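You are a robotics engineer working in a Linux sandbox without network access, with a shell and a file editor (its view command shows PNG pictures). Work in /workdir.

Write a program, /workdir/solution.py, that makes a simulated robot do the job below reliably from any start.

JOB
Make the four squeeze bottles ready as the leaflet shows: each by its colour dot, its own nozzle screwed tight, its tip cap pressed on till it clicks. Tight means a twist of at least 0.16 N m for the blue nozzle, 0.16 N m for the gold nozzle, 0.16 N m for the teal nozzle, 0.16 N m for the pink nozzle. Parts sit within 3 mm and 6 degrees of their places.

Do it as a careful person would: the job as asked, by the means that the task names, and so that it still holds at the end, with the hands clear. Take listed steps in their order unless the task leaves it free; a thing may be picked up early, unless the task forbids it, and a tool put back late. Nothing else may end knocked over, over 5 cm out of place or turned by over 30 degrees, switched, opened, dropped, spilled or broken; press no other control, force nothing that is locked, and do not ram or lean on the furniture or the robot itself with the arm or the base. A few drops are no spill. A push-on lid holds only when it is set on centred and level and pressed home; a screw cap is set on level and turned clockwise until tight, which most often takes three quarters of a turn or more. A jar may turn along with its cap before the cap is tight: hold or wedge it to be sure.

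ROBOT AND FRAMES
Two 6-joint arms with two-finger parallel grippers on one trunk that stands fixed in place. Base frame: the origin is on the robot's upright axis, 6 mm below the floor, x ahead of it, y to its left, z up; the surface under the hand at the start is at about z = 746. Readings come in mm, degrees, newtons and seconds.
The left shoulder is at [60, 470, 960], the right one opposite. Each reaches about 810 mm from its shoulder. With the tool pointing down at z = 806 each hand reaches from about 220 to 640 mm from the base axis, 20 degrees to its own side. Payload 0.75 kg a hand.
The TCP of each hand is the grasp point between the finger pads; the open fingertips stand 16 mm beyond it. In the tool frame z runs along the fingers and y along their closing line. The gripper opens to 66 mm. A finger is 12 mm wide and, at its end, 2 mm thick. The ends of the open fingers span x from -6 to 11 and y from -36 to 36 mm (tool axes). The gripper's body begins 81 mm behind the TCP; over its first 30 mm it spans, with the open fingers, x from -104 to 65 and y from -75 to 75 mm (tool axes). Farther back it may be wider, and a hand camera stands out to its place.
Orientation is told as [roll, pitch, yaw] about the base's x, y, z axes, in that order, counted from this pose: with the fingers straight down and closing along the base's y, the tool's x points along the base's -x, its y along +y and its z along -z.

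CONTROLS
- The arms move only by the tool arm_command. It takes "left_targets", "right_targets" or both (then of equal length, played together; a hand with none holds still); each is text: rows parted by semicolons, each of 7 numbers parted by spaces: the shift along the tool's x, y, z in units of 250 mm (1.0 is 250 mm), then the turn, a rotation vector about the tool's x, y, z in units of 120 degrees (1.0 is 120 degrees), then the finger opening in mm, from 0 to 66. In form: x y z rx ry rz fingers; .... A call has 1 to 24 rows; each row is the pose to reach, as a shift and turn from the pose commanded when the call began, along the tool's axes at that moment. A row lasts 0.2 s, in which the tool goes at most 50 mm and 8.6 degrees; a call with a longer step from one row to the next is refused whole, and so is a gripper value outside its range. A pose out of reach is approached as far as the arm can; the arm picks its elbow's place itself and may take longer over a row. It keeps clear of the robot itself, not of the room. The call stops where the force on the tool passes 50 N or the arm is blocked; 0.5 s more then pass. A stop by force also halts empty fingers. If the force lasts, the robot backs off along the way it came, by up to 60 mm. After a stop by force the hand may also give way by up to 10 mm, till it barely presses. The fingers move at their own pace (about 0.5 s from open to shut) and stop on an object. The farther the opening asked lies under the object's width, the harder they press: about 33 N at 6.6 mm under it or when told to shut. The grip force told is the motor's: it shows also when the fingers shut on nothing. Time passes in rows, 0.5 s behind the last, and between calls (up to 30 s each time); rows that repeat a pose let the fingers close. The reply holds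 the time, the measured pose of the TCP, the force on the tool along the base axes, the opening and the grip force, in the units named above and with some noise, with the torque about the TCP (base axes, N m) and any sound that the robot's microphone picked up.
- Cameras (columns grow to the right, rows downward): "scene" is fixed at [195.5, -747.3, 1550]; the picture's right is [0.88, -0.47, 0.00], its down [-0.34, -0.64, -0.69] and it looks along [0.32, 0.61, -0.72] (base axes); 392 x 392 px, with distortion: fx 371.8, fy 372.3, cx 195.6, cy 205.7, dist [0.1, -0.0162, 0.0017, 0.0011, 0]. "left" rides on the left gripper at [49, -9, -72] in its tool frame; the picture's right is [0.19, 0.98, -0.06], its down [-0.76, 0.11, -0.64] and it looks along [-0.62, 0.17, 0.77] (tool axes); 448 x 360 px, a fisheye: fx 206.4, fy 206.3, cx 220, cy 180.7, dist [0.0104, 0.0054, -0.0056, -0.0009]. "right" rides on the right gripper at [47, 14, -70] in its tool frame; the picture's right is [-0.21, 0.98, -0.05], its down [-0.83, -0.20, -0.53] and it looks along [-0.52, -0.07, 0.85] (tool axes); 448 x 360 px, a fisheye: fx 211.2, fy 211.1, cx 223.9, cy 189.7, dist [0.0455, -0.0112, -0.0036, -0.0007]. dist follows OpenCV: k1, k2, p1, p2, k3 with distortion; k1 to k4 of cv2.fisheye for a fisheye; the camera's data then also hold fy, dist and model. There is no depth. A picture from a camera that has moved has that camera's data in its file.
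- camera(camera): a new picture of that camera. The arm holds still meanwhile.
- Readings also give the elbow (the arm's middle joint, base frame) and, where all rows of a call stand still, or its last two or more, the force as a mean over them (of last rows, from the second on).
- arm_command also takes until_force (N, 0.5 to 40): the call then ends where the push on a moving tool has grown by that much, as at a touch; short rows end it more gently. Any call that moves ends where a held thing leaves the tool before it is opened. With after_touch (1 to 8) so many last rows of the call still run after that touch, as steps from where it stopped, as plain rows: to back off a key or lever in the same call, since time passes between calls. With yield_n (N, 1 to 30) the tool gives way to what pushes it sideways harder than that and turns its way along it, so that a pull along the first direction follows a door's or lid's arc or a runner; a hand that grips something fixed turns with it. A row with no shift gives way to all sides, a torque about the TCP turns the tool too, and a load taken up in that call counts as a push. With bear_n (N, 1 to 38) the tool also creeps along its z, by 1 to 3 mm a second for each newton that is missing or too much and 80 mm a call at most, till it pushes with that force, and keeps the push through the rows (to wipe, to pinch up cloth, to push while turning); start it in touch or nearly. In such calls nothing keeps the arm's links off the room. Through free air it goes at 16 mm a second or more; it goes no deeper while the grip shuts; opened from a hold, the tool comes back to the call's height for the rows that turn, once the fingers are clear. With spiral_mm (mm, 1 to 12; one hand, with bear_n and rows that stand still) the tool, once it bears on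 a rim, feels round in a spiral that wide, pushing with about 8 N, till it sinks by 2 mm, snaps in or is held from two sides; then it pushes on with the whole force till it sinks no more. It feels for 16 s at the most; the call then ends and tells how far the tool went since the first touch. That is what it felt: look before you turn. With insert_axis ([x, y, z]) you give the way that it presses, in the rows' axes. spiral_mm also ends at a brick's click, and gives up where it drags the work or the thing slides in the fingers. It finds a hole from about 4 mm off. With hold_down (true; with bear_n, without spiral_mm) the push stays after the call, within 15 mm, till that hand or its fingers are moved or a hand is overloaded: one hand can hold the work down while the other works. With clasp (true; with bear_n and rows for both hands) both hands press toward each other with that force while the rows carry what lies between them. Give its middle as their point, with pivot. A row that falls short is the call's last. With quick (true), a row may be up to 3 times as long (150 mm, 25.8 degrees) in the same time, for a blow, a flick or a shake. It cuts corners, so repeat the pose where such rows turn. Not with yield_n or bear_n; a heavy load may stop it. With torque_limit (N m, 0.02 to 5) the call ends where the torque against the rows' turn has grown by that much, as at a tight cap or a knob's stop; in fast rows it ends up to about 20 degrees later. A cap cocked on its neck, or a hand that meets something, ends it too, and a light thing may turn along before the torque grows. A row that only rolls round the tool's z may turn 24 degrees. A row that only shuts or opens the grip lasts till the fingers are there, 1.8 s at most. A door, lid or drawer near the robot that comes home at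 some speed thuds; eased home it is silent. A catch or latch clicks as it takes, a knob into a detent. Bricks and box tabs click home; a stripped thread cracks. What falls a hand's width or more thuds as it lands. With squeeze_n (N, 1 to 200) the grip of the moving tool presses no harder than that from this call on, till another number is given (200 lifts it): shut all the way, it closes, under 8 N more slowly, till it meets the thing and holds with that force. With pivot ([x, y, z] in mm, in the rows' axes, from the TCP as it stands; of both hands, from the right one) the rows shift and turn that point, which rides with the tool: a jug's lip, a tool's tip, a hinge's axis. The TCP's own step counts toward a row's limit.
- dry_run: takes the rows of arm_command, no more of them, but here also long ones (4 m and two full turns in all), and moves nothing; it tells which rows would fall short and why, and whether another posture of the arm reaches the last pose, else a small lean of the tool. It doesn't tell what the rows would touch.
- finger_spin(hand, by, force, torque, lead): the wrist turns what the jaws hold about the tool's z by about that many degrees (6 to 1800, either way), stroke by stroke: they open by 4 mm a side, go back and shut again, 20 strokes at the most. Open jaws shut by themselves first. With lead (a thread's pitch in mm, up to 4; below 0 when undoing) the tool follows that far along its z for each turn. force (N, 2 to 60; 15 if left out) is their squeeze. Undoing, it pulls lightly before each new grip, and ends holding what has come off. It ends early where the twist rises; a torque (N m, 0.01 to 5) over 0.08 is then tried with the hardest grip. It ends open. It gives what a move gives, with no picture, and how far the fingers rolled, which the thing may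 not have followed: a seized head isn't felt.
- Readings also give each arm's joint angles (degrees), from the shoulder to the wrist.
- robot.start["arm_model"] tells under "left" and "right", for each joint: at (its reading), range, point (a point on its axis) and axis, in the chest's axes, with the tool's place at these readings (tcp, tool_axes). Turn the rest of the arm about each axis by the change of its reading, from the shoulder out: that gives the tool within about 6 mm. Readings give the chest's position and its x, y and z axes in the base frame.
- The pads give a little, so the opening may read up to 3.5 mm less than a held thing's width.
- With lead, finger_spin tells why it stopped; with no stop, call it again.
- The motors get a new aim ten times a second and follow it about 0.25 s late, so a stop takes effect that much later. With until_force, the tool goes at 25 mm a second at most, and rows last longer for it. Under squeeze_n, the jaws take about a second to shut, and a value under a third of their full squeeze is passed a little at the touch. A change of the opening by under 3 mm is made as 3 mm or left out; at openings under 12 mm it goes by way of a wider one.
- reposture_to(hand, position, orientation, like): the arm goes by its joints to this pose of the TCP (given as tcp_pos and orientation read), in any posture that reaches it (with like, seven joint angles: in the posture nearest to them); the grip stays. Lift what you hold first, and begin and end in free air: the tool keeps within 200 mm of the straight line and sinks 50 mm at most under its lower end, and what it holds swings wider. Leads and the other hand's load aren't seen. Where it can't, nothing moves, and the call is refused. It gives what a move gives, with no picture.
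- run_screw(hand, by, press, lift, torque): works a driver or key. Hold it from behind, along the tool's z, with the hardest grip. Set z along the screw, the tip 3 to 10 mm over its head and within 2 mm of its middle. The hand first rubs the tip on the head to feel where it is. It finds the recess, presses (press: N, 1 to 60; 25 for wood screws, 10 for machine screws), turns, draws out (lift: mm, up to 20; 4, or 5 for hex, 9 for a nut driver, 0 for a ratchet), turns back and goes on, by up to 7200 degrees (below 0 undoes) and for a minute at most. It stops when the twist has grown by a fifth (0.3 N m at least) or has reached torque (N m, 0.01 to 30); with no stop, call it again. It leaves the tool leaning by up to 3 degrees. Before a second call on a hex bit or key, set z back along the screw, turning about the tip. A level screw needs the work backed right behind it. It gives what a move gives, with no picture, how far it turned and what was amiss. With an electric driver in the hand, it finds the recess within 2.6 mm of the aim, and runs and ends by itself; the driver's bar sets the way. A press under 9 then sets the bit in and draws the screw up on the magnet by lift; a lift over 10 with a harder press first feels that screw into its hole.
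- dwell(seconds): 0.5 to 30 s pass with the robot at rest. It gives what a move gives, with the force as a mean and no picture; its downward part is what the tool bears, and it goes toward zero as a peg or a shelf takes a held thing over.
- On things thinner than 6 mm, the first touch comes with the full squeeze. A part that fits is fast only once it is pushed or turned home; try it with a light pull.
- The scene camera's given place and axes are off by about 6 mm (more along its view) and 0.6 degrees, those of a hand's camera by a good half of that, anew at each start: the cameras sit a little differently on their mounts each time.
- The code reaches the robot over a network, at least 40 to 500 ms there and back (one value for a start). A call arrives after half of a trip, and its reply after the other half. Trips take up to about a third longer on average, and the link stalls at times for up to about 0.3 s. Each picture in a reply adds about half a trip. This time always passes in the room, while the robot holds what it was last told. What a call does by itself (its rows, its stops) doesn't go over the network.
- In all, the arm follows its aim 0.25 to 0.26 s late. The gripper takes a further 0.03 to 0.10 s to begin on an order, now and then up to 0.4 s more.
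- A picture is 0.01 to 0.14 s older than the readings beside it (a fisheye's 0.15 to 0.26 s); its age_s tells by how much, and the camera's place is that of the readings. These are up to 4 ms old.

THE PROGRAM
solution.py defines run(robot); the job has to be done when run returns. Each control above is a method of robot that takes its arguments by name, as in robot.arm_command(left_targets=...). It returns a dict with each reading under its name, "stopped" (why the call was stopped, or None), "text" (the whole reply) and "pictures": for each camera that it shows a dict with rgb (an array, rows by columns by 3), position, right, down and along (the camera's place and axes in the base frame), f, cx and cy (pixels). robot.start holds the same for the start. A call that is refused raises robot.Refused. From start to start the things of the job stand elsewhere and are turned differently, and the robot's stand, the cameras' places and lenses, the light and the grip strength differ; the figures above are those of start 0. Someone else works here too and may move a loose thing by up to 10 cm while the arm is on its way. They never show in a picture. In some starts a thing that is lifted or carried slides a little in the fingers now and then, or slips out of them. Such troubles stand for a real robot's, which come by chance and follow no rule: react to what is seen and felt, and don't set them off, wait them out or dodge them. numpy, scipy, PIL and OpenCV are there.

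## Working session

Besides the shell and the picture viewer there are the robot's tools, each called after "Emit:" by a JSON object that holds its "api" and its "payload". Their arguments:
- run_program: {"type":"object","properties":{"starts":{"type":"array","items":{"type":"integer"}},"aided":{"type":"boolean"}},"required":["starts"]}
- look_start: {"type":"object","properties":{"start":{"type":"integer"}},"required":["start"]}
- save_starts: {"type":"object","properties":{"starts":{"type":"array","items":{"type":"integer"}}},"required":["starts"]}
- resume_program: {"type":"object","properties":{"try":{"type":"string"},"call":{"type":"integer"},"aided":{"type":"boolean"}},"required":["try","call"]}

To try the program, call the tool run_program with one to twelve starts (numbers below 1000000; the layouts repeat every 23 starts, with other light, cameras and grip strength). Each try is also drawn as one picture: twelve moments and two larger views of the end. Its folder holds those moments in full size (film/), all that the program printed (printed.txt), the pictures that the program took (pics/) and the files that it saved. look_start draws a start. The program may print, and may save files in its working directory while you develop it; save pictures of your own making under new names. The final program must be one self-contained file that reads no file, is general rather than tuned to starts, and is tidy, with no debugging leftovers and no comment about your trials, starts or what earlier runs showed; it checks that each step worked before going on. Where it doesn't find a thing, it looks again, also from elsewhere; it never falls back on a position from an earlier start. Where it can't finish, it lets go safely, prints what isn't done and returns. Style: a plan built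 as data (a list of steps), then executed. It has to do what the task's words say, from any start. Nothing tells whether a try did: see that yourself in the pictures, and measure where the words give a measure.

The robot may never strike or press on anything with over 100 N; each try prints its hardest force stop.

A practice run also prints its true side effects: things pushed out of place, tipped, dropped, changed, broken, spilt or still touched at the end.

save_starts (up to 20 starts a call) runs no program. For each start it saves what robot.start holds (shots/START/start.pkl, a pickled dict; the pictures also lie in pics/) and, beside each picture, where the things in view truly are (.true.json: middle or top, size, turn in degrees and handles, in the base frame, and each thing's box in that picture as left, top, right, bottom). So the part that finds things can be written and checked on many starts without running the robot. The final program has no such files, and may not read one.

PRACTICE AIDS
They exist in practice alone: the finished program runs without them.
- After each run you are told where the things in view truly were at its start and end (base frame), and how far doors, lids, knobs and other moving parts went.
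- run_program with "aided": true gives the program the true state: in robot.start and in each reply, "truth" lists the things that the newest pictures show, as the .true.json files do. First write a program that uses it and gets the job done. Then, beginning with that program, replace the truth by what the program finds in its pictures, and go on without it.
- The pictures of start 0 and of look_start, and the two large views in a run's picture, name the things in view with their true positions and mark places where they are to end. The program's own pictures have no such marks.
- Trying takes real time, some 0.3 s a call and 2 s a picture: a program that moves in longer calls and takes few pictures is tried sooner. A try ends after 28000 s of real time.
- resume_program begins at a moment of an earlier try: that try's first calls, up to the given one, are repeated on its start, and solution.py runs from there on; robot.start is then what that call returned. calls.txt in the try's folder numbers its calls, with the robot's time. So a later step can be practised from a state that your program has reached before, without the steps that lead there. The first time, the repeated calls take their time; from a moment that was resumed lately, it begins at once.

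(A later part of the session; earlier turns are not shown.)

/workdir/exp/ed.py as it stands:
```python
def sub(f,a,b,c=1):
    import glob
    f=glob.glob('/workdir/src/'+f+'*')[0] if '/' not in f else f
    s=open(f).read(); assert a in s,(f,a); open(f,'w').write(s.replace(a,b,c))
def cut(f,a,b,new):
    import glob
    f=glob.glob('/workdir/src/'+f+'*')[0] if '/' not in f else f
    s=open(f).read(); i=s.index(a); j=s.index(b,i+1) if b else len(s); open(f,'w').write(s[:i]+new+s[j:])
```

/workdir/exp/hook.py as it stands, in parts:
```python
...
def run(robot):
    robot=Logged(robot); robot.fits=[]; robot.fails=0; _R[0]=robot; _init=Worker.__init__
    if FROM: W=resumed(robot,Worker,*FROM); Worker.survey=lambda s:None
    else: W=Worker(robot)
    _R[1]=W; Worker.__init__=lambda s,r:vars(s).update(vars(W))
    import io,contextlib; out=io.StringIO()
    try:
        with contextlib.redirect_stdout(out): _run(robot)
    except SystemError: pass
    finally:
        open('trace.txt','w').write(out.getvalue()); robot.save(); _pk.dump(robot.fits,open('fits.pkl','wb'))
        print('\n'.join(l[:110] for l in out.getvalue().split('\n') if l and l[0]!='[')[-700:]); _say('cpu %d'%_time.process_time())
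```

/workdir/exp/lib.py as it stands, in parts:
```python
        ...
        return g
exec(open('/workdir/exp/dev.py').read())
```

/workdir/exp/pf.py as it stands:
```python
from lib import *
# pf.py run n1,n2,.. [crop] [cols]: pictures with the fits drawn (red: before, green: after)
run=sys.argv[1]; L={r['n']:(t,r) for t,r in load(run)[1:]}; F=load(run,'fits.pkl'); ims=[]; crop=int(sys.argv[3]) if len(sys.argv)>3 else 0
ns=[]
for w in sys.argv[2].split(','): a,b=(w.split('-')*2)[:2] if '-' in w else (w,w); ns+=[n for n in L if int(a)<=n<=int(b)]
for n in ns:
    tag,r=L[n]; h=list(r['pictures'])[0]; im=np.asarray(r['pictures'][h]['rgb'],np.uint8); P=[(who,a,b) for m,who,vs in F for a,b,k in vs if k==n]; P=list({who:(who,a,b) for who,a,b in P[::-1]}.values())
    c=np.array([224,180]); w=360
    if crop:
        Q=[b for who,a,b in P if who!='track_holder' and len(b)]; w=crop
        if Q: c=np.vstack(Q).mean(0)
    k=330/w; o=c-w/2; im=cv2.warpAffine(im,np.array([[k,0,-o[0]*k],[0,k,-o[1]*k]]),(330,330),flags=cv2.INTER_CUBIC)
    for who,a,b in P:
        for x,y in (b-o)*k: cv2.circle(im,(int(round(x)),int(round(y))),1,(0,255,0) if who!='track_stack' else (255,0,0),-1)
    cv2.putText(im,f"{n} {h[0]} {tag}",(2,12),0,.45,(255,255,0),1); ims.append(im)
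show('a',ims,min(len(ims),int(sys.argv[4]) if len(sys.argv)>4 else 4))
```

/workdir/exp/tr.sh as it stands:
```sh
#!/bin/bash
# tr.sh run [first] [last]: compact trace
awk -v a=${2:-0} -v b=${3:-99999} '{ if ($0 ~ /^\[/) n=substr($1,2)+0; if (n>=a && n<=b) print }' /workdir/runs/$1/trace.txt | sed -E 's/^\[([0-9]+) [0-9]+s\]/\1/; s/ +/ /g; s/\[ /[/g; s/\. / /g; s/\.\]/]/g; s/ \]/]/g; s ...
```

Emit:
{"api": "run_program", "payload": {"starts": [0,1,2,3,4,6], "aided": true}}

```text
start 0: the program crashed; ended at 1081 s after 547 calls; force stops 0; side effects: none; picture: runs/033_start0/film.png
truly, at the start (base frame, mm): squeeze bottle holder middle [580.0, -228.0, 766.0], turned -12.0 degrees; blue squeeze bottle middle [564.0, 260.0, 804.0], turned 74.0 degrees; gold squeeze bottle middle [620.0, 38.0, 804.0], turned 157.0 degrees; teal squeeze bottle middle [687.0, 218.0, 804.0], turned 171.0 degrees; pink squeeze bottle middle [559.0, 185.0, 804.0], turned 171.0 degrees; blue nozzle middle [591.0, -555.0, 777.0], turned 87.0 degrees; gold nozzle middle [623.0, -378.0, 770.0], turned -58.0 degrees; teal nozzle middle [656.0, -433.0, 770.0], turned -44.0 degrees; pink nozzle middle [539.0, -484.0, 770.0], turned -27.0 degrees; blue tip cap middle [392.0, -399.0, 753.0], turned -50.0 degrees; gold tip cap middle [444.0, -524.0, 762.0], turned 54.0 degrees; teal tip cap middle [514.0, -337.0, 762.0], turned -99.0 degrees; pink tip cap middle [308.0, -428.0, 753.0], turned -25.0 degrees; nozzle board middle [559.0, -473.0, 751.0], turned -105.0 degrees; bottle board middle [631.0, 148.0, 751.0], turned -117.0 degrees
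truly, at the end (base frame, mm): squeeze bottle holder middle [580.0, -229.0, 766.0], turned -12.0 degrees; blue squeeze bottle middle [486.0, -200.0, 807.0], turned -102.0 degrees; gold squeeze bottle middle [551.0, -214.0, 807.0], turned -12.0 degrees; teal squeeze bottle middle [615.0, -227.0, 807.0], turned 78.0 degrees; pink squeeze bottle middle [678.0, -241.0, 807.0], turned -13.0 degrees; blue nozzle middle [591.0, -555.0, 777.0], turned 87.0 degrees; gold nozzle middle [621.0, -380.0, 770.0], turned -147.0 degrees; teal nozzle middle [655.0, -435.0, 770.0], turned -122.0 degrees; pink nozzle middle [678.0, -241.0, 864.0], turned 133.0 degrees; blue tip cap middle [392.0, -399.0, 753.0], turned -50.0 degrees; gold tip cap middle [445.0, -525.0, 762.0], turned -28.0 degrees; teal tip cap middle [513.0, -337.0, 762.0], turned -179.0 degrees; pink tip cap middle [308.0, -428.0, 753.0], turned -25.0 degrees; bottle rack leaflet middle [893.0, -136.0, 869.0], turned -97.0 degrees; nozzle board middle [559.0, -473.0, 751.0], turned -105.0 degrees; bottle board middle [631.0, 148.0, 751.0], turned -117.0 degrees
n run
    with contextlib.redirect_stdout(out): _run(robot)
                                          ~~~~^^^^^^^
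  File "solution.py", line 1763, in run
    carry_out(robot, worker, stage)
    ~~~~~~~~~^^^^^^^^^^^^^^^^^^^^^^
  File "solution.py", line 1753, in carry_out
    step.done = all(attempt(robot, action, worker, step.part) for action in step.actions)
                ~~~^^^^^^^^^^^^^^^^^^^^^^^^^^^^^^^^^^^^^^^^^^^^^^^^^^^^^^^^^^^^^^^^^^^^^^
  File "solution.py", line 1753, in <genexpr>
    step.done = all(attempt(robot, action, worker, step.part) for action in step.actions)
                    ~~~~~~~^^^^^^^^^^^^^^^^^^^^^^^^^^^^^^^^^^
  File "solution.py", line 1849, in attempt
    if _R[1].scene.parts: checkpoint(robot,_R[1])
                          ~~~~~~~~~~^^^^^^^^^^^^^
  File "solution.py", line 1806, in checkpoint
    def checkpoint(robot,S,folder='.'): _pk.dump(dict(dump_state(S),truth=robot.truth),open(f'{folder}/state{robot.n}.pkl','wb'))
                                                      ~~~~~~~~~~^^^
  File "solution.py", line 1793, in dump_state
    return _pk.loads(_pk.dumps(dict(arms=[dict({k:v for k,v in vars(a).items() if k not in('robot','kinematics','load','reply')},errors=a.kinematics.errors,mount=a.kinematics.camera_mount,load=a.load and str(a.load)) for a in S.arms],
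                     ~~~~~~~~~^^^^^^^^^^^^^^^^^^^^^^^^^^^^^^^^^^^^^^^^^^^^^^^^^^^^^^^^^^^^^^^^^^^^^^^^^^^^^^^^^^^^^^^^^^^^^^^^^^^^^^^^^^^^^^^^^^^^^^^^^^^^^^^^^^^^^^^^^^^^^^^^^^^^^^^^^^^^^^^^^^^^^^^^^^^^^^^^^^^^^^^^^^^^^^^^^^^^^^^^^^^^
      holder=(sc.holder.pose,sc.holder.shape.scale,[(K.index(x[0]),)+x[1:] for x in sc.holder.sightings]),leaflet=sc.leaflet and (sc.leaflet.pose,sc.leaflet.half),relief=sc.relief.astype(np.uint8),flat=np.minimum(sc.flat,255).astype(np.uint8),
      ^^^^^^^^^^^^^^^^^^^^^^^^^^^^^^^^^^^^^^^^^^^^^^^^^^^^^^^^^^^^^^^^^^^^^^^^^^^^^^^^^^^^^^^^^^^^^^^^^^^^^^^^^^^^^^^^^^^^^^^^^^^^^^^^^^^^^^^^^^^^^^^^^^^^^^^^^^^^^^^^^^^^^^^^^^^^^^^^^^^^^^^^^^^^^^^^^^^^^^^^^^^^^^^^^^^^^^^^^^^^^^^^^^^^^^^^^^^^^
      parts={str(p):{k:v for k,v in vars(p).items() if k not in('shape','grasps','body')} for p in sc.parts.values()},extra={k:v for k,v in vars(sc).items() if k in('dots',)})))
      ^^^^^^^^^^^^^^^^^^^^^^^^^^^^^^^^^^^^^^^^^^^^^^^^^^^^^^^^^^^^^^^^^^^^^^^^^^^^^^^^^^^^^^^^^^^^^^^^^^^^^^^^^^^^^^^^^^^^^^^^^^^^^^^^^^^^^^^^^^^^^^^^^^^^^^^^^^^^^^^^^^^^^^^^^^
_pickle.PicklingError: Can't pickle <class '<run_path>.Grasp'>: import of module '<run_path>' failed

start 1: the program crashed; ended at 723 s after 414 calls; force stops 0; side effects: none; picture: runs/033_start1/film.png
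truly, at the start (base frame, mm): squeeze bottle holder middle [510.0, 148.0, 764.0], turned -45.0 degrees; blue squeeze bottle middle [342.0, 368.0, 800.0], turned 28.0 degrees; gold squeeze bottle middle [380.0, 545.0, 800.0], turned 100.0 degrees; teal squeeze bottle middle [547.0, 465.0, 800.0], turned 165.0 degrees; pink squeeze bottle middle [553.0, 555.0, 800.0], turned 147.0 degrees; blue nozzle middle [710.0, -226.0, 768.0], turned -102.0 degrees; gold nozzle middle [608.0, -155.0, 768.0], turned 27.0 degrees; teal nozzle middle [635.0, -50.0, 768.0], turned 6.0 degrees; pink nozzle middle [655.0, -132.0, 768.0], turned -108.0 degrees; blue tip cap middle [495.0, -213.0, 760.0], turned 149.0 degrees; gold tip cap middle [448.0, -141.0, 760.0], turned -3.0 degrees; teal tip cap middle [421.0, -76.0, 760.0], turned -120.0 degrees; pink tip cap middle [443.0, -262.0, 760.0], turned 62.0 degrees; nozzle board middle [565.0, -159.0, 749.0], turned -82.0 degrees; bottle board middle [493.0, 451.0, 749.0], turned -94.0 degrees
truly, at the end (base frame, mm): squeeze bottle holder middle [512.0, 146.0, 764.0], turned -46.0 degrees; blue squeeze bottle middle [453.0, 217.0, 802.0], turned 44.0 degrees; gold squeeze bottle middle [495.0, 172.0, 802.0], turned 44.0 degrees; teal squeeze bottle middle [539.0, 129.0, 802.0], turned 44.0 degrees; pink squeeze bottle middle [581.0, 85.0, 802.0], turned 42.0 degrees; blue nozzle middle [707.0, -225.0, 768.0], turned 168.0 degrees; gold nozzle middle [610.0, -157.0, 767.0], turned -63.0 degrees; teal nozzle middle [635.0, -50.0, 768.0], turned -73.0 degrees; pink nozzle middle [581.0, 85.0, 855.0], turned -128.0 degrees; blue tip cap middle [495.0, -213.0, 760.0], turned -124.0 degrees; gold tip cap middle [448.0, -141.0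, 760.0], turned -89.0 degrees; teal tip cap middle [421.0, -76.0, 760.0], turned 157.0 degrees; pink tip cap middle [443.0, -262.0, 760.0], turned 146.0 degrees; bottle rack leaflet middle [815.0, 191.0, 880.0], turned -80.0 degrees; nozzle board middle [565.0, -159.0, 749.0], turned -82.0 degrees; bottle board middle [493.0, 451.0, 749.0], turned -94.0 degrees
n run
    with contextlib.redirect_stdout(out): _run(robot)
                                          ~~~~^^^^^^^
  File "solution.py", line 1763, in run
    carry_out(robot, worker, stage)
    ~~~~~~~~~^^^^^^^^^^^^^^^^^^^^^^
  File "solution.py", line 1753, in carry_out
    step.done = all(attempt(robot, action, worker, step.part) for action in step.actions)
                ~~~^^^^^^^^^^^^^^^^^^^^^^^^^^^^^^^^^^^^^^^^^^^^^^^^^^^^^^^^^^^^^^^^^^^^^^
  File "solution.py", line 1753, in <genexpr>
    step.done = all(attempt(robot, action, worker, step.part) for action in step.actions)
                    ~~~~~~~^^^^^^^^^^^^^^^^^^^^^^^^^^^^^^^^^^
  File "solution.py", line 1849, in attempt
    if _R[1].scene.parts: checkpoint(robot,_R[1])
                          ~~~~~~~~~~^^^^^^^^^^^^^
  File "solution.py", line 1806, in checkpoint
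    def checkpoint(robot,S,folder='.'): _pk.dump(dict(dump_state(S),truth=robot.truth),open(f'{folder}/state{robot.n}.pkl','wb'))
                                                      ~~~~~~~~~~^^^
  File "solution.py", line 1793, in dump_state
    return _pk.loads(_pk.dumps(dict(arms=[dict({k:v for k,v in vars(a).items() if k not in('robot','kinematics','load','reply')},errors=a.kinematics.errors,mount=a.kinematics.camera_mount,load=a.load and str(a.load)) for a in S.arms],
                     ~~~~~~~~~^^^^^^^^^^^^^^^^^^^^^^^^^^^^^^^^^^^^^^^^^^^^^^^^^^^^^^^^^^^^^^^^^^^^^^^^^^^^^^^^^^^^^^^^^^^^^^^^^^^^^^^^^^^^^^^^^^^^^^^^^^^^^^^^^^^^^^^^^^^^^^^^^^^^^^^^^^^^^^^^^^^^^^^^^^^^^^^^^^^^^^^^^^^^^^^^^^^^^^^^^^^^
      holder=(sc.holder.pose,sc.holder.shape.scale,[(K.index(x[0]),)+x[1:] for x in sc.holder.sightings]),leaflet=sc.leaflet and (sc.leaflet.pose,sc.leaflet.half),relief=sc.relief.astype(np.uint8),flat=np.minimum(sc.flat,255).astype(np.uint8),
      ^^^^^^^^^^^^^^^^^^^^^^^^^^^^^^^^^^^^^^^^^^^^^^^^^^^^^^^^^^^^^^^^^^^^^^^^^^^^^^^^^^^^^^^^^^^^^^^^^^^^^^^^^^^^^^^^^^^^^^^^^^^^^^^^^^^^^^^^^^^^^^^^^^^^^^^^^^^^^^^^^^^^^^^^^^^^^^^^^^^^^^^^^^^^^^^^^^^^^^^^^^^^^^^^^^^^^^^^^^^^^^^^^^^^^^^^^^^^^
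      parts={str(p):{k:v for k,v in vars(p).items() if k not in('shape','grasps','body')} for p in sc.parts.values()},extra={k:v for k,v in vars(sc).items() if k in('dots',)})))
      ^^^^^^^^^^^^^^^^^^^^^^^^^^^^^^^^^^^^^^^^^^^^^^^^^^^^^^^^^^^^^^^^^^^^^^^^^^^^^^^^^^^^^^^^^^^^^^^^^^^^^^^^^^^^^^^^^^^^^^^^^^^^^^^^^^^^^^^^^^^^^^^^^^^^^^^^^^^^^^^^^^^^^^^^^^
_pickle.PicklingError: Can't pickle <class '<run_path>.Grasp'>: import of module '<run_path>' failed

start 2: the program crashed; ended at 915 s after 508 calls; force stops 0; side effects: none; picture: runs/033_start2/film.png
truly, at the start (base frame, mm): squeeze bottle holder middle [471.0, -66.0, 752.0], turned 88.0 degrees; blue squeeze bottle middle [416.0, 250.0, 789.0], turned 100.0 degrees; gold squeeze bottle middle [322.0, 274.0, 789.0], turned 86.0 degrees; teal squeeze bottle middle [394.0, 49.0, 752.0], turned 174.0 degrees; pink squeeze bottle middle [517.0, 144.0, 789.0], turned -53.0 degrees; blue nozzle middle [630.0, -478.0, 747.0], turned 62.0 degrees; gold nozzle middle [643.0, -283.0, 755.0], turned 153.0 degrees; teal nozzle middle [652.0, -339.0, 755.0], turned -167.0 degrees; pink nozzle middle [547.0, -326.0, 755.0], turned -63.0 degrees; blue tip cap middle [247.0, -252.0, 739.0], turned -57.0 degrees; gold tip cap middle [467.0, -427.0, 747.0], turned 62.0 degrees; teal tip cap middle [391.0, -251.0, 747.0], turned -50.0 degrees; pink tip cap middle [250.0, -328.0, 739.0], turned 138.0 degrees; bottle board middle [452.0, 241.0, 736.0], turned -89.0 degrees; nozzle board middle [530.0, -351.0, 736.0], turned -86.0 degrees
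truly, at the end (base frame, mm): squeeze bottle holder middle [472.0, -66.0, 752.0], turned 88.0 degrees; blue squeeze bottle middle [460.0, -164.0, 792.0], turned -92.0 degrees; gold squeeze bottle middle [464.0, -98.0, 792.0], turned -2.0 degrees; teal squeeze bottle middle [465.0, -33.0, 792.0], turned 86.0 degrees; pink squeeze bottle middle [467.0, 32.0, 792.0], turned -92.0 degrees; blue nozzle middle [630.0, -478.0, 747.0], turned 62.0 degrees; gold nozzle middle [633.0, -279.0, 752.0], turned 171.0 degrees; teal nozzle middle [465.0, -33.0, 849.0], turned -125.0 degrees; pink nozzle middle [545.0, -325.0, 755.0], turned -138.0 degrees; blue tip cap middle [247.0, -252.0, 739.0], turned -57.0 degrees; gold tip cap middle [465.0, -428.0, 747.0], turned -118.0 degrees; teal tip cap middle [391.0, -252.0, 747.0], turned -50.0 degrees; pink tip cap middle [250.0, -328.0, 739.0], turned 138.0 degrees; bottle board middle [452.0, 241.0, 736.0], turned -89.0 degrees; bottle rack leaflet middle [790.0, -80.0, 870.0], turned -89.0 degrees; nozzle board middle [528.0, -350.0, 736.0], turned -85.0 degrees
module>
  File "solution.py", line 1861, in run
    with contextlib.redirect_stdout(out): _run(robot)
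                                          ~~~~^^^^^^^
  File "solution.py", line 1763, in run
    carry_out(robot, worker, stage)
    ~~~~~~~~~^^^^^^^^^^^^^^^^^^^^^^
  File "solution.py", line 1755, in carry_out
    any(attempt(robot, worker.recover) for _ in range(ATTEMPTS))
    ~~~^^^^^^^^^^^^^^^^^^^^^^^^^^^^^^^^^^^^^^^^^^^^^^^^^^^^^^^^^
  File "solution.py", line 1755, in <genexpr>
    any(attempt(robot, worker.recover) for _ in range(ATTEMPTS))
        ~~~~~~~^^^^^^^^^^^^^^^^^^^^^^^
  File "solution.py", line 1849, in attempt
    if _R[1].scene.parts: checkpoint(robot,_R[1])
                          ~~~~~~~~~~^^^^^^^^^^^^^
  File "solution.py", line 1806, in checkpoint
    def checkpoint(robot,S,folder='.'): _pk.dump(dict(dump_state(S),truth=robot.truth),open(f'{folder}/state{robot.n}.pkl','wb'))
                                                      ~~~~~~~~~~^^^
  File "solution.py", line 1793, in dump_state
    return _pk.loads(_pk.dumps(dict(arms=[dict({k:v for k,v in vars(a).items() if k not in('robot','kinematics','load','reply')},errors=a.kinematics.errors,mount=a.kinematics.camera_mount,load=a.load and str(a.load)) for a in S.arms],
                     ~~~~~~~~~^^^^^^^^^^^^^^^^^^^^^^^^^^^^^^^^^^^^^^^^^^^^^^^^^^^^^^^^^^^^^^^^^^^^^^^^^^^^^^^^^^^^^^^^^^^^^^^^^^^^^^^^^^^^^^^^^^^^^^^^^^^^^^^^^^^^^^^^^^^^^^^^^^^^^^^^^^^^^^^^^^^^^^^^^^^^^^^^^^^^^^^^^^^^^^^^^^^^^^^^^^^^
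      holder=(sc.holder.pose,sc.holder.shape.scale,[(K.index(x[0]),)+x[1:] for x in sc.holder.sightings]),leaflet=sc.leaflet and (sc.leaflet.pose,sc.leaflet.half),relief=sc.relief.astype(np.uint8),flat=np.minimum(sc.flat,255).astype(np.uint8),
      ^^^^^^^^^^^^^^^^^^^^^^^^^^^^^^^^^^^^^^^^^^^^^^^^^^^^^^^^^^^^^^^^^^^^^^^^^^^^^^^^^^^^^^^^^^^^^^^^^^^^^^^^^^^^^^^^^^^^^^^^^^^^^^^^^^^^^^^^^^^^^^^^^^^^^^^^^^^^^^^^^^^^^^^^^^^^^^^^^^^^^^^^^^^^^^^^^^^^^^^^^^^^^^^^^^^^^^^^^^^^^^^^^^^^^^^^^^^^^
      parts={str(p):{k:v for k,v in vars(p).items() if k not in('shape','grasps','body')} for p in sc.parts.values()},extra={k:v for k,v in vars(sc).items() if k in('dots',)})))
      ^^^^^^^^^^^^^^^^^^^^^^^^^^^^^^^^^^^^^^^^^^^^^^^^^^^^^^^^^^^^^^^^^^^^^^^^^^^^^^^^^^^^^^^^^^^^^^^^^^^^^^^^^^^^^^^^^^^^^^^^^^^^^^^^^^^^^^^^^^^^^^^^^^^^^^^^^^^^^^^^^^^^^^^^^^
_pickle.PicklingError: Can't pickle <class '<run_path>.Grasp'>: import of module '<run_path>' failed

start 3: the program ran to its end; ended at 1417 s after 729 calls; force stops 0; side effects: sq nozzle teal is still touched; sq right was pushed out of place; picture: runs/033_start3/film.png
truly, at the start (base frame, mm): squeeze bottle holder middle [579.0, -78.0, 766.0], turned 54.0 degrees; blue squeeze bottle middle [662.0, 145.0, 803.0], turned 145.0 degrees; gold squeeze bottle middle [590.0, 325.0, 803.0], turned -117.0 degrees; teal squeeze bottle middle [428.0, 199.0, 803.0], turned 102.0 degrees; pink squeeze bottle middle [514.0, 183.0, 803.0], turned -111.0 degrees; blue nozzle middle [570.0, -472.0, 776.0], turned 134.0 degrees; gold nozzle middle [621.0, -242.0, 769.0], turned 10.0 degrees; teal nozzle middle [639.0, -310.0, 769.0], turned -142.0 degrees; pink nozzle middle [534.0, -304.0, 769.0], turned 47.0 degrees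; blue tip cap middle [365.0, -363.0, 761.0], turned -72.0 degrees; gold tip cap middle [383.0, -416.0, 761.0], turned -148.0 degrees; teal tip cap middle [336.0, -221.0, 752.0], turned -30.0 degrees; pink tip cap middle [410.0, -376.0, 765.0], turned -54.0 degrees; nozzle board middle [503.0, -364.0, 750.0], turned -95.0 degrees; bottle board middle [576.0, 228.0, 750.0], turned -101.0 degrees
truly, at the end (base frame, mm): squeeze bottle holder middle [557.0, -197.0, 766.0], turned 50.0 degrees; blue squeeze bottle middle [488.0, -267.0, 807.0], turned 140.0 degrees; gold squeeze bottle middle [530.0, -218.0, 807.0], turned 140.0 degrees; teal squeeze bottle middle [572.0, -167.0, 807.0], turned 50.0 degrees; pink squeeze bottle middle [614.0, -108.0, 824.0], turned -56.0 degrees; blue nozzle middle [547.0, -572.0, 776.0], turned 135.0 degrees; gold nozzle middle [671.0, -227.0, 757.0], turned -35.0 degrees; teal nozzle middle [321.0, -467.0, 1009.0], turned 11.0 degrees; pink nozzle middle [567.0, -139.0, 852.0], turned 162.0 degrees; blue tip cap middle [340.0, -465.0, 761.0], turned 105.0 degrees; gold tip cap middle [360.0, -518.0, 761.0], turned 30.0 degrees; teal tip cap middle [336.0, -221.0, 752.0], turned -30.0 degrees; pink tip cap middle [385.0, -479.0, 765.0], turned -53.0 degrees; nozzle board middle [478.0, -465.0, 750.0], turned -94.0 degrees; bottle board middle [576.0, 228.0, 750.0], turned -101.0 degrees
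Setback: the pink nozzle has not stayed in its place
Setback: the pink nozzle is not to be seen
Setback: the pink nozzle is not to be seen
Setback: the holder has moved
Setback: the holder is not to be seen
Setback: the holder is not to be seen
Setback: the holder is not to be seen
Setback: the teal nozzle is not to be seen
[729 1198s] cpu 47

start 4: the program crashed; ended at 972 s after 562 calls; force stops 0; side effects: none; picture: runs/033_start4/film.png
truly, at the start (base frame, mm): squeeze bottle holder middle [597.0, 154.0, 754.0], turned -73.0 degrees; blue squeeze bottle middle [434.0, 605.0, 791.0], turned 50.0 degrees; gold squeeze bottle middle [535.0, 401.0, 791.0], turned -37.0 degrees; teal squeeze bottle middle [435.0, 447.0, 791.0], turned -13.0 degrees; pink squeeze bottle middle [633.0, 544.0, 791.0], turned 134.0 degrees; blue nozzle middle [582.0, -73.0, 757.0], turned 149.0 degrees; gold nozzle middle [587.0, -251.0, 757.0], turned -136.0 degrees; teal nozzle middle [645.0, -24.0, 757.0], turned 140.0 degrees; pink nozzle middle [525.0, -92.0, 757.0], turned 134.0 degrees; blue tip cap middle [436.0, -171.0, 749.0], turned -103.0 degrees; gold tip cap middle [306.0, -191.0, 740.0], turned 68.0 degrees; teal tip cap middle [440.0, -31.0, 749.0], turned -103.0 degrees; pink tip cap middle [455.0, -94.0, 749.0], turned -114.0 degrees; nozzle board middle [535.0, -136.0, 738.0], turned -92.0 degrees
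truly, at the end (base frame, mm): squeeze bottle holder middle [597.0, 154.0, 754.0], turned -73.0 degrees; blue squeeze bottle middle [576.0, 250.0, 794.0], turned 107.0 degrees; gold squeeze bottle middle [595.0, 188.0, 794.0], turned -164.0 degrees; teal squeeze bottle middle [613.0, 126.0, 794.0], turned -164.0 degrees; pink squeeze bottle middle [633.0, 62.0, 794.0], turned 106.0 degrees; blue nozzle middle [580.0, -75.0, 757.0], turned -125.0 degrees; gold nozzle middle [585.0, -250.0, 757.0], turned 135.0 degrees; teal nozzle middle [644.0, -26.0, 757.0], turned -135.0 degrees; pink nozzle middle [633.0, 62.0, 851.0], turned -146.0 degrees; blue tip cap middle [437.0, -173.0, 749.0], turned -81.0 degrees; gold tip cap middle [306.0, -191.0, 740.0], turned 68.0 degrees; teal tip cap middle [440.0, -33.0, 749.0], turned -80.0 degrees; pink tip cap middle [455.0, -94.0, 749.0], turned -102.0 degrees; bottle rack leaflet middle [805.0, 172.0, 869.0], turned -92.0 degrees; nozzle board middle [535.0, -136.0, 738.0], turned -92.0 degrees; bottle board middle [536.0, 484.0, 738.0], turned -103.0 degrees
n run
    with contextlib.redirect_stdout(out): _run(robot)
                                          ~~~~^^^^^^^
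  File "solution.py", line 1763, in run
    carry_out(robot, worker, stage)
    ~~~~~~~~~^^^^^^^^^^^^^^^^^^^^^^
  File "solution.py", line 1753, in carry_out
    step.done = all(attempt(robot, action, worker, step.part) for action in step.actions)
                ~~~^^^^^^^^^^^^^^^^^^^^^^^^^^^^^^^^^^^^^^^^^^^^^^^^^^^^^^^^^^^^^^^^^^^^^^
  File "solution.py", line 1753, in <genexpr>
    step.done = all(attempt(robot, action, worker, step.part) for action in step.actions)
                    ~~~~~~~^^^^^^^^^^^^^^^^^^^^^^^^^^^^^^^^^^
  File "solution.py", line 1849, in attempt
    if _R[1].scene.parts: checkpoint(robot,_R[1])
                          ~~~~~~~~~~^^^^^^^^^^^^^
  File "solution.py", line 1806, in checkpoint
    def checkpoint(robot,S,folder='.'): _pk.dump(dict(dump_state(S),truth=robot.truth),open(f'{folder}/state{robot.n}.pkl','wb'))
                                                      ~~~~~~~~~~^^^
  File "solution.py", line 1793, in dump_state
    return _pk.loads(_pk.dumps(dict(arms=[dict({k:v for k,v in vars(a).items() if k not in('robot','kinematics','load','reply')},errors=a.kinematics.errors,mount=a.kinematics.camera_mount,load=a.load and str(a.load)) for a in S.arms],
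                     ~~~~~~~~~^^^^^^^^^^^^^^^^^^^^^^^^^^^^^^^^^^^^^^^^^^^^^^^^^^^^^^^^^^^^^^^^^^^^^^^^^^^^^^^^^^^^^^^^^^^^^^^^^^^^^^^^^^^^^^^^^^^^^^^^^^^^^^^^^^^^^^^^^^^^^^^^^^^^^^^^^^^^^^^^^^^^^^^^^^^^^^^^^^^^^^^^^^^^^^^^^^^^^^^^^^^^
      holder=(sc.holder.pose,sc.holder.shape.scale,[(K.index(x[0]),)+x[1:] for x in sc.holder.sightings]),leaflet=sc.leaflet and (sc.leaflet.pose,sc.leaflet.half),relief=sc.relief.astype(np.uint8),flat=np.minimum(sc.flat,255).astype(np.uint8),
      ^^^^^^^^^^^^^^^^^^^^^^^^^^^^^^^^^^^^^^^^^^^^^^^^^^^^^^^^^^^^^^^^^^^^^^^^^^^^^^^^^^^^^^^^^^^^^^^^^^^^^^^^^^^^^^^^^^^^^^^^^^^^^^^^^^^^^^^^^^^^^^^^^^^^^^^^^^^^^^^^^^^^^^^^^^^^^^^^^^^^^^^^^^^^^^^^^^^^^^^^^^^^^^^^^^^^^^^^^^^^^^^^^^^^^^^^^^^^^
      parts={str(p):{k:v for k,v in vars(p).items() if k not in('shape','grasps','body')} for p in sc.parts.values()},extra={k:v for k,v in vars(sc).items() if k in('dots',)})))
      ^^^^^^^^^^^^^^^^^^^^^^^^^^^^^^^^^^^^^^^^^^^^^^^^^^^^^^^^^^^^^^^^^^^^^^^^^^^^^^^^^^^^^^^^^^^^^^^^^^^^^^^^^^^^^^^^^^^^^^^^^^^^^^^^^^^^^^^^^^^^^^^^^^^^^^^^^^^^^^^^^^^^^^^^^^
_pickle.PicklingError: Can't pickle <class '<run_path>.Grasp'>: import of module '<run_path>' failed

start 6: the program crashed; ended at 2097 s after 1222 calls; force stops 1, the hardest at 50 N; side effects: none; picture: runs/033_start6/film.png
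truly, at the start (base frame, mm): squeeze bottle holder middle [517.0, 30.0, 752.0], turned -12.0 degrees; blue squeeze bottle middle [486.0, 241.0, 789.0], turned -40.0 degrees; gold squeeze bottle middle [456.0, 361.0, 789.0], turned -173.0 degrees; teal squeeze bottle middle [579.0, 353.0, 789.0], turned -155.0 degrees; pink squeeze bottle middle [555.0, 223.0, 789.0], turned 38.0 degrees; blue nozzle middle [511.0, -377.0, 756.0], turned -98.0 degrees; gold nozzle middle [642.0, -188.0, 743.0], turned 156.0 degrees; teal nozzle middle [626.0, -359.0, 756.0], turned 122.0 degrees; pink nozzle middle [605.0, -429.0, 756.0], turned -148.0 degrees; blue tip cap middle [401.0, -292.0, 739.0], turned 52.0 degrees; gold tip cap middle [363.0, -351.0, 739.0], turned -77.0 degrees; teal tip cap middle [443.0, -197.0, 739.0], turned -44.0 degrees; pink tip cap middle [415.0, -400.0, 739.0], turned -33.0 degrees; bottle board middle [557.0, 268.0, 737.0], turned -85.0 degrees; nozzle board middle [611.0, -356.0, 737.0], turned -109.0 degrees
truly, at the end (base frame, mm): squeeze bottle holder middle [516.0, 41.0, 752.0], turned -8.0 degrees; blue squeeze bottle middle [423.0, 61.0, 791.0], turned 83.0 degrees; gold squeeze bottle middle [486.0, 53.0, 791.0], turned 81.0 degrees; teal squeeze bottle middle [352.0, -64.0, 752.0], turned -52.0 degrees; pink squeeze bottle middle [479.0, -195.0, 752.0], turned -23.0 degrees; blue nozzle middle [520.0, -424.0, 753.0], turned 49.0 degrees; gold nozzle middle [486.0, 53.0, 846.0], turned -26.0 degrees; teal nozzle middle [964.0, 416.0, 737.0], turned -141.0 degrees; pink nozzle middle [297.0, -204.0, 753.0], turned 165.0 degrees; blue tip cap middle [401.0, -292.0, 739.0], turned 52.0 degrees; gold tip cap middle [363.0, -351.0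, 739.0], turned -77.0 degrees; teal tip cap middle [443.0, -197.0, 739.0], turned -44.0 degrees; pink tip cap middle [415.0, -400.0, 739.0], turned -33.0 degrees; bottle board middle [557.0, 268.0, 737.0], turned -85.0 degrees; bottle rack leaflet middle [825.0, -7.0, 871.0], turned -90.0 degrees
n run
    with contextlib.redirect_stdout(out): _run(robot)
                                          ~~~~^^^^^^^
  File "solution.py", line 1763, in run
    carry_out(robot, worker, stage)
    ~~~~~~~~~^^^^^^^^^^^^^^^^^^^^^^
  File "solution.py", line 1753, in carry_out
    step.done = all(attempt(robot, action, worker, step.part) for action in step.actions)
                ~~~^^^^^^^^^^^^^^^^^^^^^^^^^^^^^^^^^^^^^^^^^^^^^^^^^^^^^^^^^^^^^^^^^^^^^^
  File "solution.py", line 1753, in <genexpr>
    step.done = all(attempt(robot, action, worker, step.part) for action in step.actions)
                    ~~~~~~~^^^^^^^^^^^^^^^^^^^^^^^^^^^^^^^^^^
  File "solution.py", line 1849, in attempt
    if _R[1].scene.parts: checkpoint(robot,_R[1])
                          ~~~~~~~~~~^^^^^^^^^^^^^
  File "solution.py", line 1806, in checkpoint
    def checkpoint(robot,S,folder='.'): _pk.dump(dict(dump_state(S),truth=robot.truth),open(f'{folder}/state{robot.n}.pkl','wb'))
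                                                      ~~~~~~~~~~^^^
  File "solution.py", line 1793, in dump_state
    return _pk.loads(_pk.dumps(dict(arms=[dict({k:v for k,v in vars(a).items() if k not in('robot','kinematics','load','reply')},errors=a.kinematics.errors,mount=a.kinematics.camera_mount,load=a.load and str(a.load)) for a in S.arms],
                     ~~~~~~~~~^^^^^^^^^^^^^^^^^^^^^^^^^^^^^^^^^^^^^^^^^^^^^^^^^^^^^^^^^^^^^^^^^^^^^^^^^^^^^^^^^^^^^^^^^^^^^^^^^^^^^^^^^^^^^^^^^^^^^^^^^^^^^^^^^^^^^^^^^^^^^^^^^^^^^^^^^^^^^^^^^^^^^^^^^^^^^^^^^^^^^^^^^^^^^^^^^^^^^^^^^^^^
      holder=(sc.holder.pose,sc.holder.shape.scale,[(K.index(x[0]),)+x[1:] for x in sc.holder.sightings]),leaflet=sc.leaflet and (sc.leaflet.pose,sc.leaflet.half),relief=sc.relief.astype(np.uint8),flat=np.minimum(sc.flat,255).astype(np.uint8),
      ^^^^^^^^^^^^^^^^^^^^^^^^^^^^^^^^^^^^^^^^^^^^^^^^^^^^^^^^^^^^^^^^^^^^^^^^^^^^^^^^^^^^^^^^^^^^^^^^^^^^^^^^^^^^^^^^^^^^^^^^^^^^^^^^^^^^^^^^^^^^^^^^^^^^^^^^^^^^^^^^^^^^^^^^^^^^^^^^^^^^^^^^^^^^^^^^^^^^^^^^^^^^^^^^^^^^^^^^^^^^^^^^^^^^^^^^^^^^^
      parts={str(p):{k:v for k,v in vars(p).items() if k not in('shape','grasps','body')} for p in sc.parts.values()},extra={k:v for k,v in vars(sc).items() if k in('dots',)})))
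      ^^^^^^^^^^^^^^^^^^^^^^^^^^^^^^^^^^^^^^^^^^^^^^^^^^^^^^^^^^^^^^^^^^^^^^^^^^^^^^^^^^^^^^^^^^^^^^^^^^^^^^^^^^^^^^^^^^^^^^^^^^^^^^^^^^^^^^^^^^^^^^^^^^^^^^^^^^^^^^^^^^^^^^^^^^
_pickle.PicklingError: Can't pickle <class '<run_path>.Grasp'>: import of module '<run_path>' failed
```

```bash
cd /workdir && cat > /tmp/e.py <<'EOF'
exec(open('/workdir/exp/ed.py').read())
sub('/workdir/exp/dev.py',"('shape','grasps','body')","('shape','grasps','body','turning_grasps')")
sub('/workdir/exp/hook.py',"    except SystemError: pass\n","    except SystemError: pass\n    except Exception as e: out.write(''.join('['+l+'\\n' for l in _tb.format_exc().split('\\n'))+'CRASH %r\\n'%e)\n")
EOF
python3 /tmp/e.py; exp/tr.sh 033_start3 330 620 | cut -c1-150
```

```text
330 fit track_holder q0.68/20 [-2.7 -0.2 -0.4 0 0 0.1]
330 fit track_stack q0.07/217 [0.1 0.5 -0.2 0 0 -0.2]
330 fit review q0.08/142 [0.1 0.5 -0.6]
330 review -> 0 ('NONE', False, False)
Setback: the pink nozzle has not stayed in its place
330 recover
330 find_holder
340 fit track_holder q0.82/129 [-1.3 -0.1 -0.3 0 0 0.2]
340 mount pink nozzle
346 fit track_holder q0.76/42 [-0.2 0 -0.2]
346 fit track_stack q0.07/251 [1.8 1.3 0.4 0 0 -0.5]
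346 fit review q0.06/165 [1.6 1.2 0.4]
346 review -> 0 ('NONE', False, False)
346 find pink nozzle 
Setback: the pink nozzle is not to be seen
408 recover
408 find_holder
417 fit track_holder q0.83/101 [0 0.3 -0.3]
417 mount pink nozzle
423 fit track_holder q0.80/41 [0.2 -0.4 -0.2 0 0 0.1]
423 fit track_stack q0.07/252 [1.5 2.3 -1 0 0 -0.4]
423 fit review q0.07/164 [-0.1 -2.9 -4.3 0.1 0 -0.1]
423 review -> 0 ('NONE', False, False)
423 find pink nozzle 
Setback: the pink nozzle is not to be seen
485 recover
485 find_holder
494 fit track_holder q0.84/101 [0 0.7 -0.3]
494 mount teal nozzle
500 inspect -> [0 1 -1] l90/90
500 pick_up R teal nozzle pitch-40/w29 [644 -307 775] t52
504 fit reach_over q0.71/101 [-0.3 0.2 0.2 0.3 -0.5 -0.2]
511 close_on -> w-1.6 [-0.5 -0.4 -0.8 -0.1 0.1 -0.2]
513 fit check_grip q0.81/56 [0.1 -0.2 0.3 0.4 -0.6 0.2]
513 check_grip -> [1 1 0] l91/90
513 set_in_place R [579 -48 864] t40
517 fit check_grip q0.74/56 [0 -0.1 0.3 0.1 -0.2 0]
517 check_grip -> [1 1 -1] l1/2
517 fit track_holder q0.70/26 [0.2 0.6 0.1 0 0 -0.2]
517 fit track_stack q0.79/24 [0 -2.6 -0.2]
521 lower -> 21.9 [3.3 4.4 21.9 1.2 -1.6 0.1]
523 fit check_grip q0.76/55 [-0.1 0 0.2 0.2 -0.3 0]
523 check_grip -> [-1 -1 -1] l1/1
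523 fit track_holder q0.76/30 [-1.4 -1.1 -0.4 0 0 -0.2]
523 fit track_stack q0.77/21 [-1.7 -2.9 -0.2]
527 lower -> 18.5 [0.6 5.1 18.5 1.1 -1 0.2]
531 lower -> 17.3 [2.1 2.8 17.3 0.9 -1.1 -0.1]
533 fit check_grip q0.69/58 [-0.1 -0.2 0.1 1.2 -1.4 0]
533 check_grip -> [-5 -8 -1] l2/4
533 fit track_holder q0.36/33 [-0.9 -0.8 -0.3 0 0 0.4]
533 fit track_stack q0.23/4 [1.2 -0.8 0]
537 lower -> 17.5 [1.8 1.2 17.5 0.7 -0.9 0]
541 lower -> 17.1 [2.8 1.6 17.1 0.3 -1.2 0.6]
545 lower -> 16.7 [4.3 0.3 16.7 0.3 -1.1 0.2]
547 fit check_grip q0.62/54 [-0.2 0 0.2 0.8 -0.6 0]
547 check_grip -> [-1 -9 -1] l1/5
547 fit track_holder q0.29/36 [2.3 -2.5 -0.2 0 0 0.1]
547 fit track_stack q0.00/8 [0 0 0]
551 lower -> 16.9 [1.7 1.9 16.9 0.4 -1.1 0.5]
555 lower -> 16.5 [1.4 1.7 16.5 0.4 -0.9 0.5]
559 lower -> 16.3 [4.7 -2 16.3 0.2 -1.1 0.1]
561 fit check_grip q0.62/52 [-0.2 0 0.2 0.2 -0.2 0]
561 check_grip -> [0 -10 -1] l1/7
561 fit track_holder q0.35/38 [2.9 -2.8 -0.4 0 0 0.2]
561 fit track_stack q0.00/7 [0 0 0]
565 lower -> 16 [1.9 3.4 16 0.6 -1.1 0.4]
569 lower -> 15.7 [4.3 -1.9 15.7 0.2 -1 0.2]
573 lower -> 15.4 [1.9 1.9 15.4 0.5 -1.1 0.5]
575 fit check_grip q0.72/50 [-0.5 -0.1 0.2 -0.1 -0.1 0]
575 check_grip -> [1 -10 -2] l1/10
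575 fit track_holder q0.17/34 [-0.3 -0.3 0 0 0 0.4]
575 fit track_stack q0.00/3 [0 0 0]
Setback: the holder has moved
575 recover
577 fit check_grip q0.70/50 [-0.1 0 0.1 0 -0.1 0]
577 check_grip -> [-5 -14 -1] l5/7
577 find_holder
589 fit track_holder q0.18/71 [6.2 1.9 0.4 0 0 5.6]
589 fit track_holder q0.16/79 [6.4 1 0.1 0 0 0.1]
589 fit track_holder q0.27/122 [-6.1 0.5 -0.3 0 0 2.7]
589 fit track_holder q0.20/105 [-4.4 0.2 -0.1 0 0 1.5]
589 fit track_holder q0.23/125 [-7.4 -2 -0.1 0 0 0.1]
589 fit track_holder q0.17/104 [-1.2 3.3 -0.2 0 0 0.7]
589 fit track_holder q0.19/124 [-7.7 -2.7 0 0 0 0.7]
589 fit track_holder q0.20/89 [5 4.3 0.1 0 0 -0.8]
616 fit track_holder q0.15/266 [2.3 4.4 0.8 0 0 1.3]
616 fit track_holder q0.14/410 [1.1 -3.8 -0.5 0 0 -0.6]
616 fit track_holder q0.20/425 [-3.9 -2.6 -0.1 0 0 2]
616 fit track_holder q0.21/415 [-5.3 0.6 0 0 0 1.4]
616 fit track_holder q0.20/431 [-3.2 -1.9 0.1 0 0 0.5]
616 fit track_holder q0.21/421 [-4.9 1.1 -0.4 0 0 0.4]
616 fit track_holder q0.19/430 [-3.4 -0.9 -0.1 0 0 1.1]
616 fit track_holder q0.20/418 [-4.8 2.2 -0.6 0 0 -0.3]
616 fit track_holder q0.23/372 [5.3 -0.1 -0.3 0 0 -0.5]
616 fit track_holder q0.18/383 [4.7 -0.1 -0.3 0 0 0.2]
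616 fit track_holder q0.26/358 [2.2 0.2 -0.4 0 0 4.1]
616 fit track_holder q0.22/367 [3.4 0.8 -0.2 0 0 1.1]
616 fit track_holder q0.21/384 [4.3 -3.5 -1.1 0.1 0 -1.3]
616 fit track_holder q0.22/375 [2.8 0.1 -0.5 0 0 1.3]
616 fit track_holder q0.19/404 [2.2 -3.1 -1.3 0.1 0 -2.8]
616 fit track_holder q0.18/381 [4.4 -4.4 -0.8 0.1 0 -1]
616 fit track_holder q0.17/472 [2.3 0 0.7 0 0.1 -0.3]
616 fit track_holder q0.25/392 [1.1 -2.1 -0.6 0 0 0.4]
616 fit track_holder q0.25/391 [0.6 -2 -0.5 0 0 0.9]
616 fit track_holder q0.24/400 [0.4 2.7 0.1 0 0 -0.4]
616 fit track_holder q0.22/399 [1.6 -3.6 0.8 0 -0.1 2.6]
616 fit track_holder q0.25/404 [0.5 1.8 -0.6 0 0 -0.3]
616 fit track_holder q0.21/399 [1.9 -4 0.8 0 -0.1 2.6]
616 fit track_holder q0.23/394 [-1.1 -0.7 -0.9]
616 fit track_holder q0.23/393 [-1.5 -0.8 -0.7 0 0 0.2]
616 fit track_holder q0.32/366 [2.2 0.5 -0.1 0 0 0.7]
616 fit track_holder q0.18/427 [-0.9 0.6 0.8 0 0 -1.7]
616 fit track_holder q0.29/371 [2.5 1.6 0.2 0 0 1]
616 fit track_holder q0.19/430 [-0.4 0.3 0.6 0 0 -1]
616 fit track_holder q0.17/459 [1.7 -0.4 1.8 0 0 -0.8]
616 fit track_holder q0.21/419 [-3.7 1.6 -0.8 0.1 0 0]
616 fit track_holder q0.19/398 [-4.8 -3.1 -0.2 0 0 -0.5]
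616 fit track_holder q0.18/402 [-4.8 -0.8 -0.1 0 0 -1.5]
616 fit track_holder q0.18/458 [1 -0.7 1.7 0 0 -2.5]
616 fit track_holder q0.27/366 [6.5 0.2 -0.5 0 0 -3.8]
616 fit track_holder q0.21/430 [-2.7 -0.1 1.2 0 0 1.6]
616 fit track_holder q0.20/428 [-2.2 -0.4 1.1 0 0 1.4]
616 fit track_holder q0.26/354 [4 2.7 -1.6 0 0 -2.2]
616 fit track_holder q0.36/352 [6.8 5.2 -1.8 0 -0.1 -1.2]
616 fit track_holder q0.25/392 [5.8 -3.1 0.7 0 0 1.3]
Setback: the holder is not to be seen
616 recover
618 fit check_grip q0.46/49 [0.4 -0.2 0.1 0 -0.1 0]
618 check_grip -> [-18 -118 0] l16/18
618 find_holder
```

```bash
cd /workdir && exp/tr.sh 033_start3 120 330 | cut -c1-250 | grep -v "fit check_grip" | awk 'NR<22 || NR>62'; python3 exp/pf.py 033_start3 310-340,517 0 4
```

```text
124 inspect -> [0 0 0] l0/0
124 pick_up L pink bottle pitch50/w39 [509 184 826] t50
128 fit reach_over q0.42/103 [0.7 1.2 -1.1 -0.6 0.2 -0.1]
136 close_on -> w-1.0 [1 0.5 0.5 -0.1 0 -0.1]
138 check_grip -> [1 1 -1] l2/1
138 set_in_place L [624 7 830] t48
142 check_grip -> [0 2 -1] l1/2
142 fit track_holder q0.81/59 [-0.2 0.7 -0.1]
151 lower -> -0.0665 [-0.4 -0.6 -0.1 -0.1 0.2 -0.2]
152 press -> 1 
159 fit track_holder q0.76/142 [-0.2 -1.1 0.7 0 0 0.5]
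159 fit track_stack q0.49/206 [0 0.4 1.4 0.1 -0.1 1.1]
159 fit review q0.50/207 [0 0 0.1 0.1 -0.1 1]
159 review -> 1 ('[-1 0 1] l0/0', False, ([-1 , 0.1, 1.7]))
159 mount teal bottle
165 inspect -> [0 1 0] l0/0
165 pick_up L teal bottle pitch80/w39 [422 200 825] t80
168 fit reach_over q0.32/88 [-1.6 0.6 -2.6 0 0.1 0]
172 close_on -> w-1.0 [0 0.3 -0.2 0.1 0 -0.1]
174 check_grip -> [-1 1 -2] l1/0
174 set_in_place L [584 -46 828] t78
291 press -> 1 
297 fit track_holder q0.76/85 [0.3 0.2 0.6 0 0 0.1]
297 fit track_stack q0.55/203 [0.4 -0.2 0.4 0 0 0.3]
297 fit review q0.55/204 [0 0 0 0 0 0.4]
297 review -> 1 ('[1 0 0] l0/0', False, ([0.6, 0.1, 0.3]))
297 mount pink nozzle
303 inspect -> [-1 1 -1] l90/90
303 pick_up R pink nozzle pitch60/w29 [522 -307 775] t31
307 fit reach_over q0.75/115 [0.6 0.1 0.2 0 0 0.4]
310 close_on -> w-1.6 [0 0.7 0.4 0.1 0.1 -0.2]
312 check_grip -> [1 2 0] l90/90
312 set_in_place R [618 5 864] t59
316 check_grip -> [-1 0 -1] l0/1
316 fit track_holder q0.39/3 [-1.5 -0.7 -0.5 0 0 0.1]
316 fit track_stack q0.27/95 [-0.4 -1.1 -0.8]
322 lower -> -0.993 [-0.5 0.5 -1 0.1 0.2 0]
323 press -> 1 
330 fit track_holder q0.68/20 [-2.7 -0.2 -0.4 0 0 0.1]
330 fit track_stack q0.07/217 [0.1 0.5 -0.2 0 0 -0.2]
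330 fit review q0.08/142 [0.1 0.5 -0.6]
330 review -> 0 ('NONE', False, False)
Setback: the pink nozzle has not stayed in its place
330 recover
330 find_holder
```

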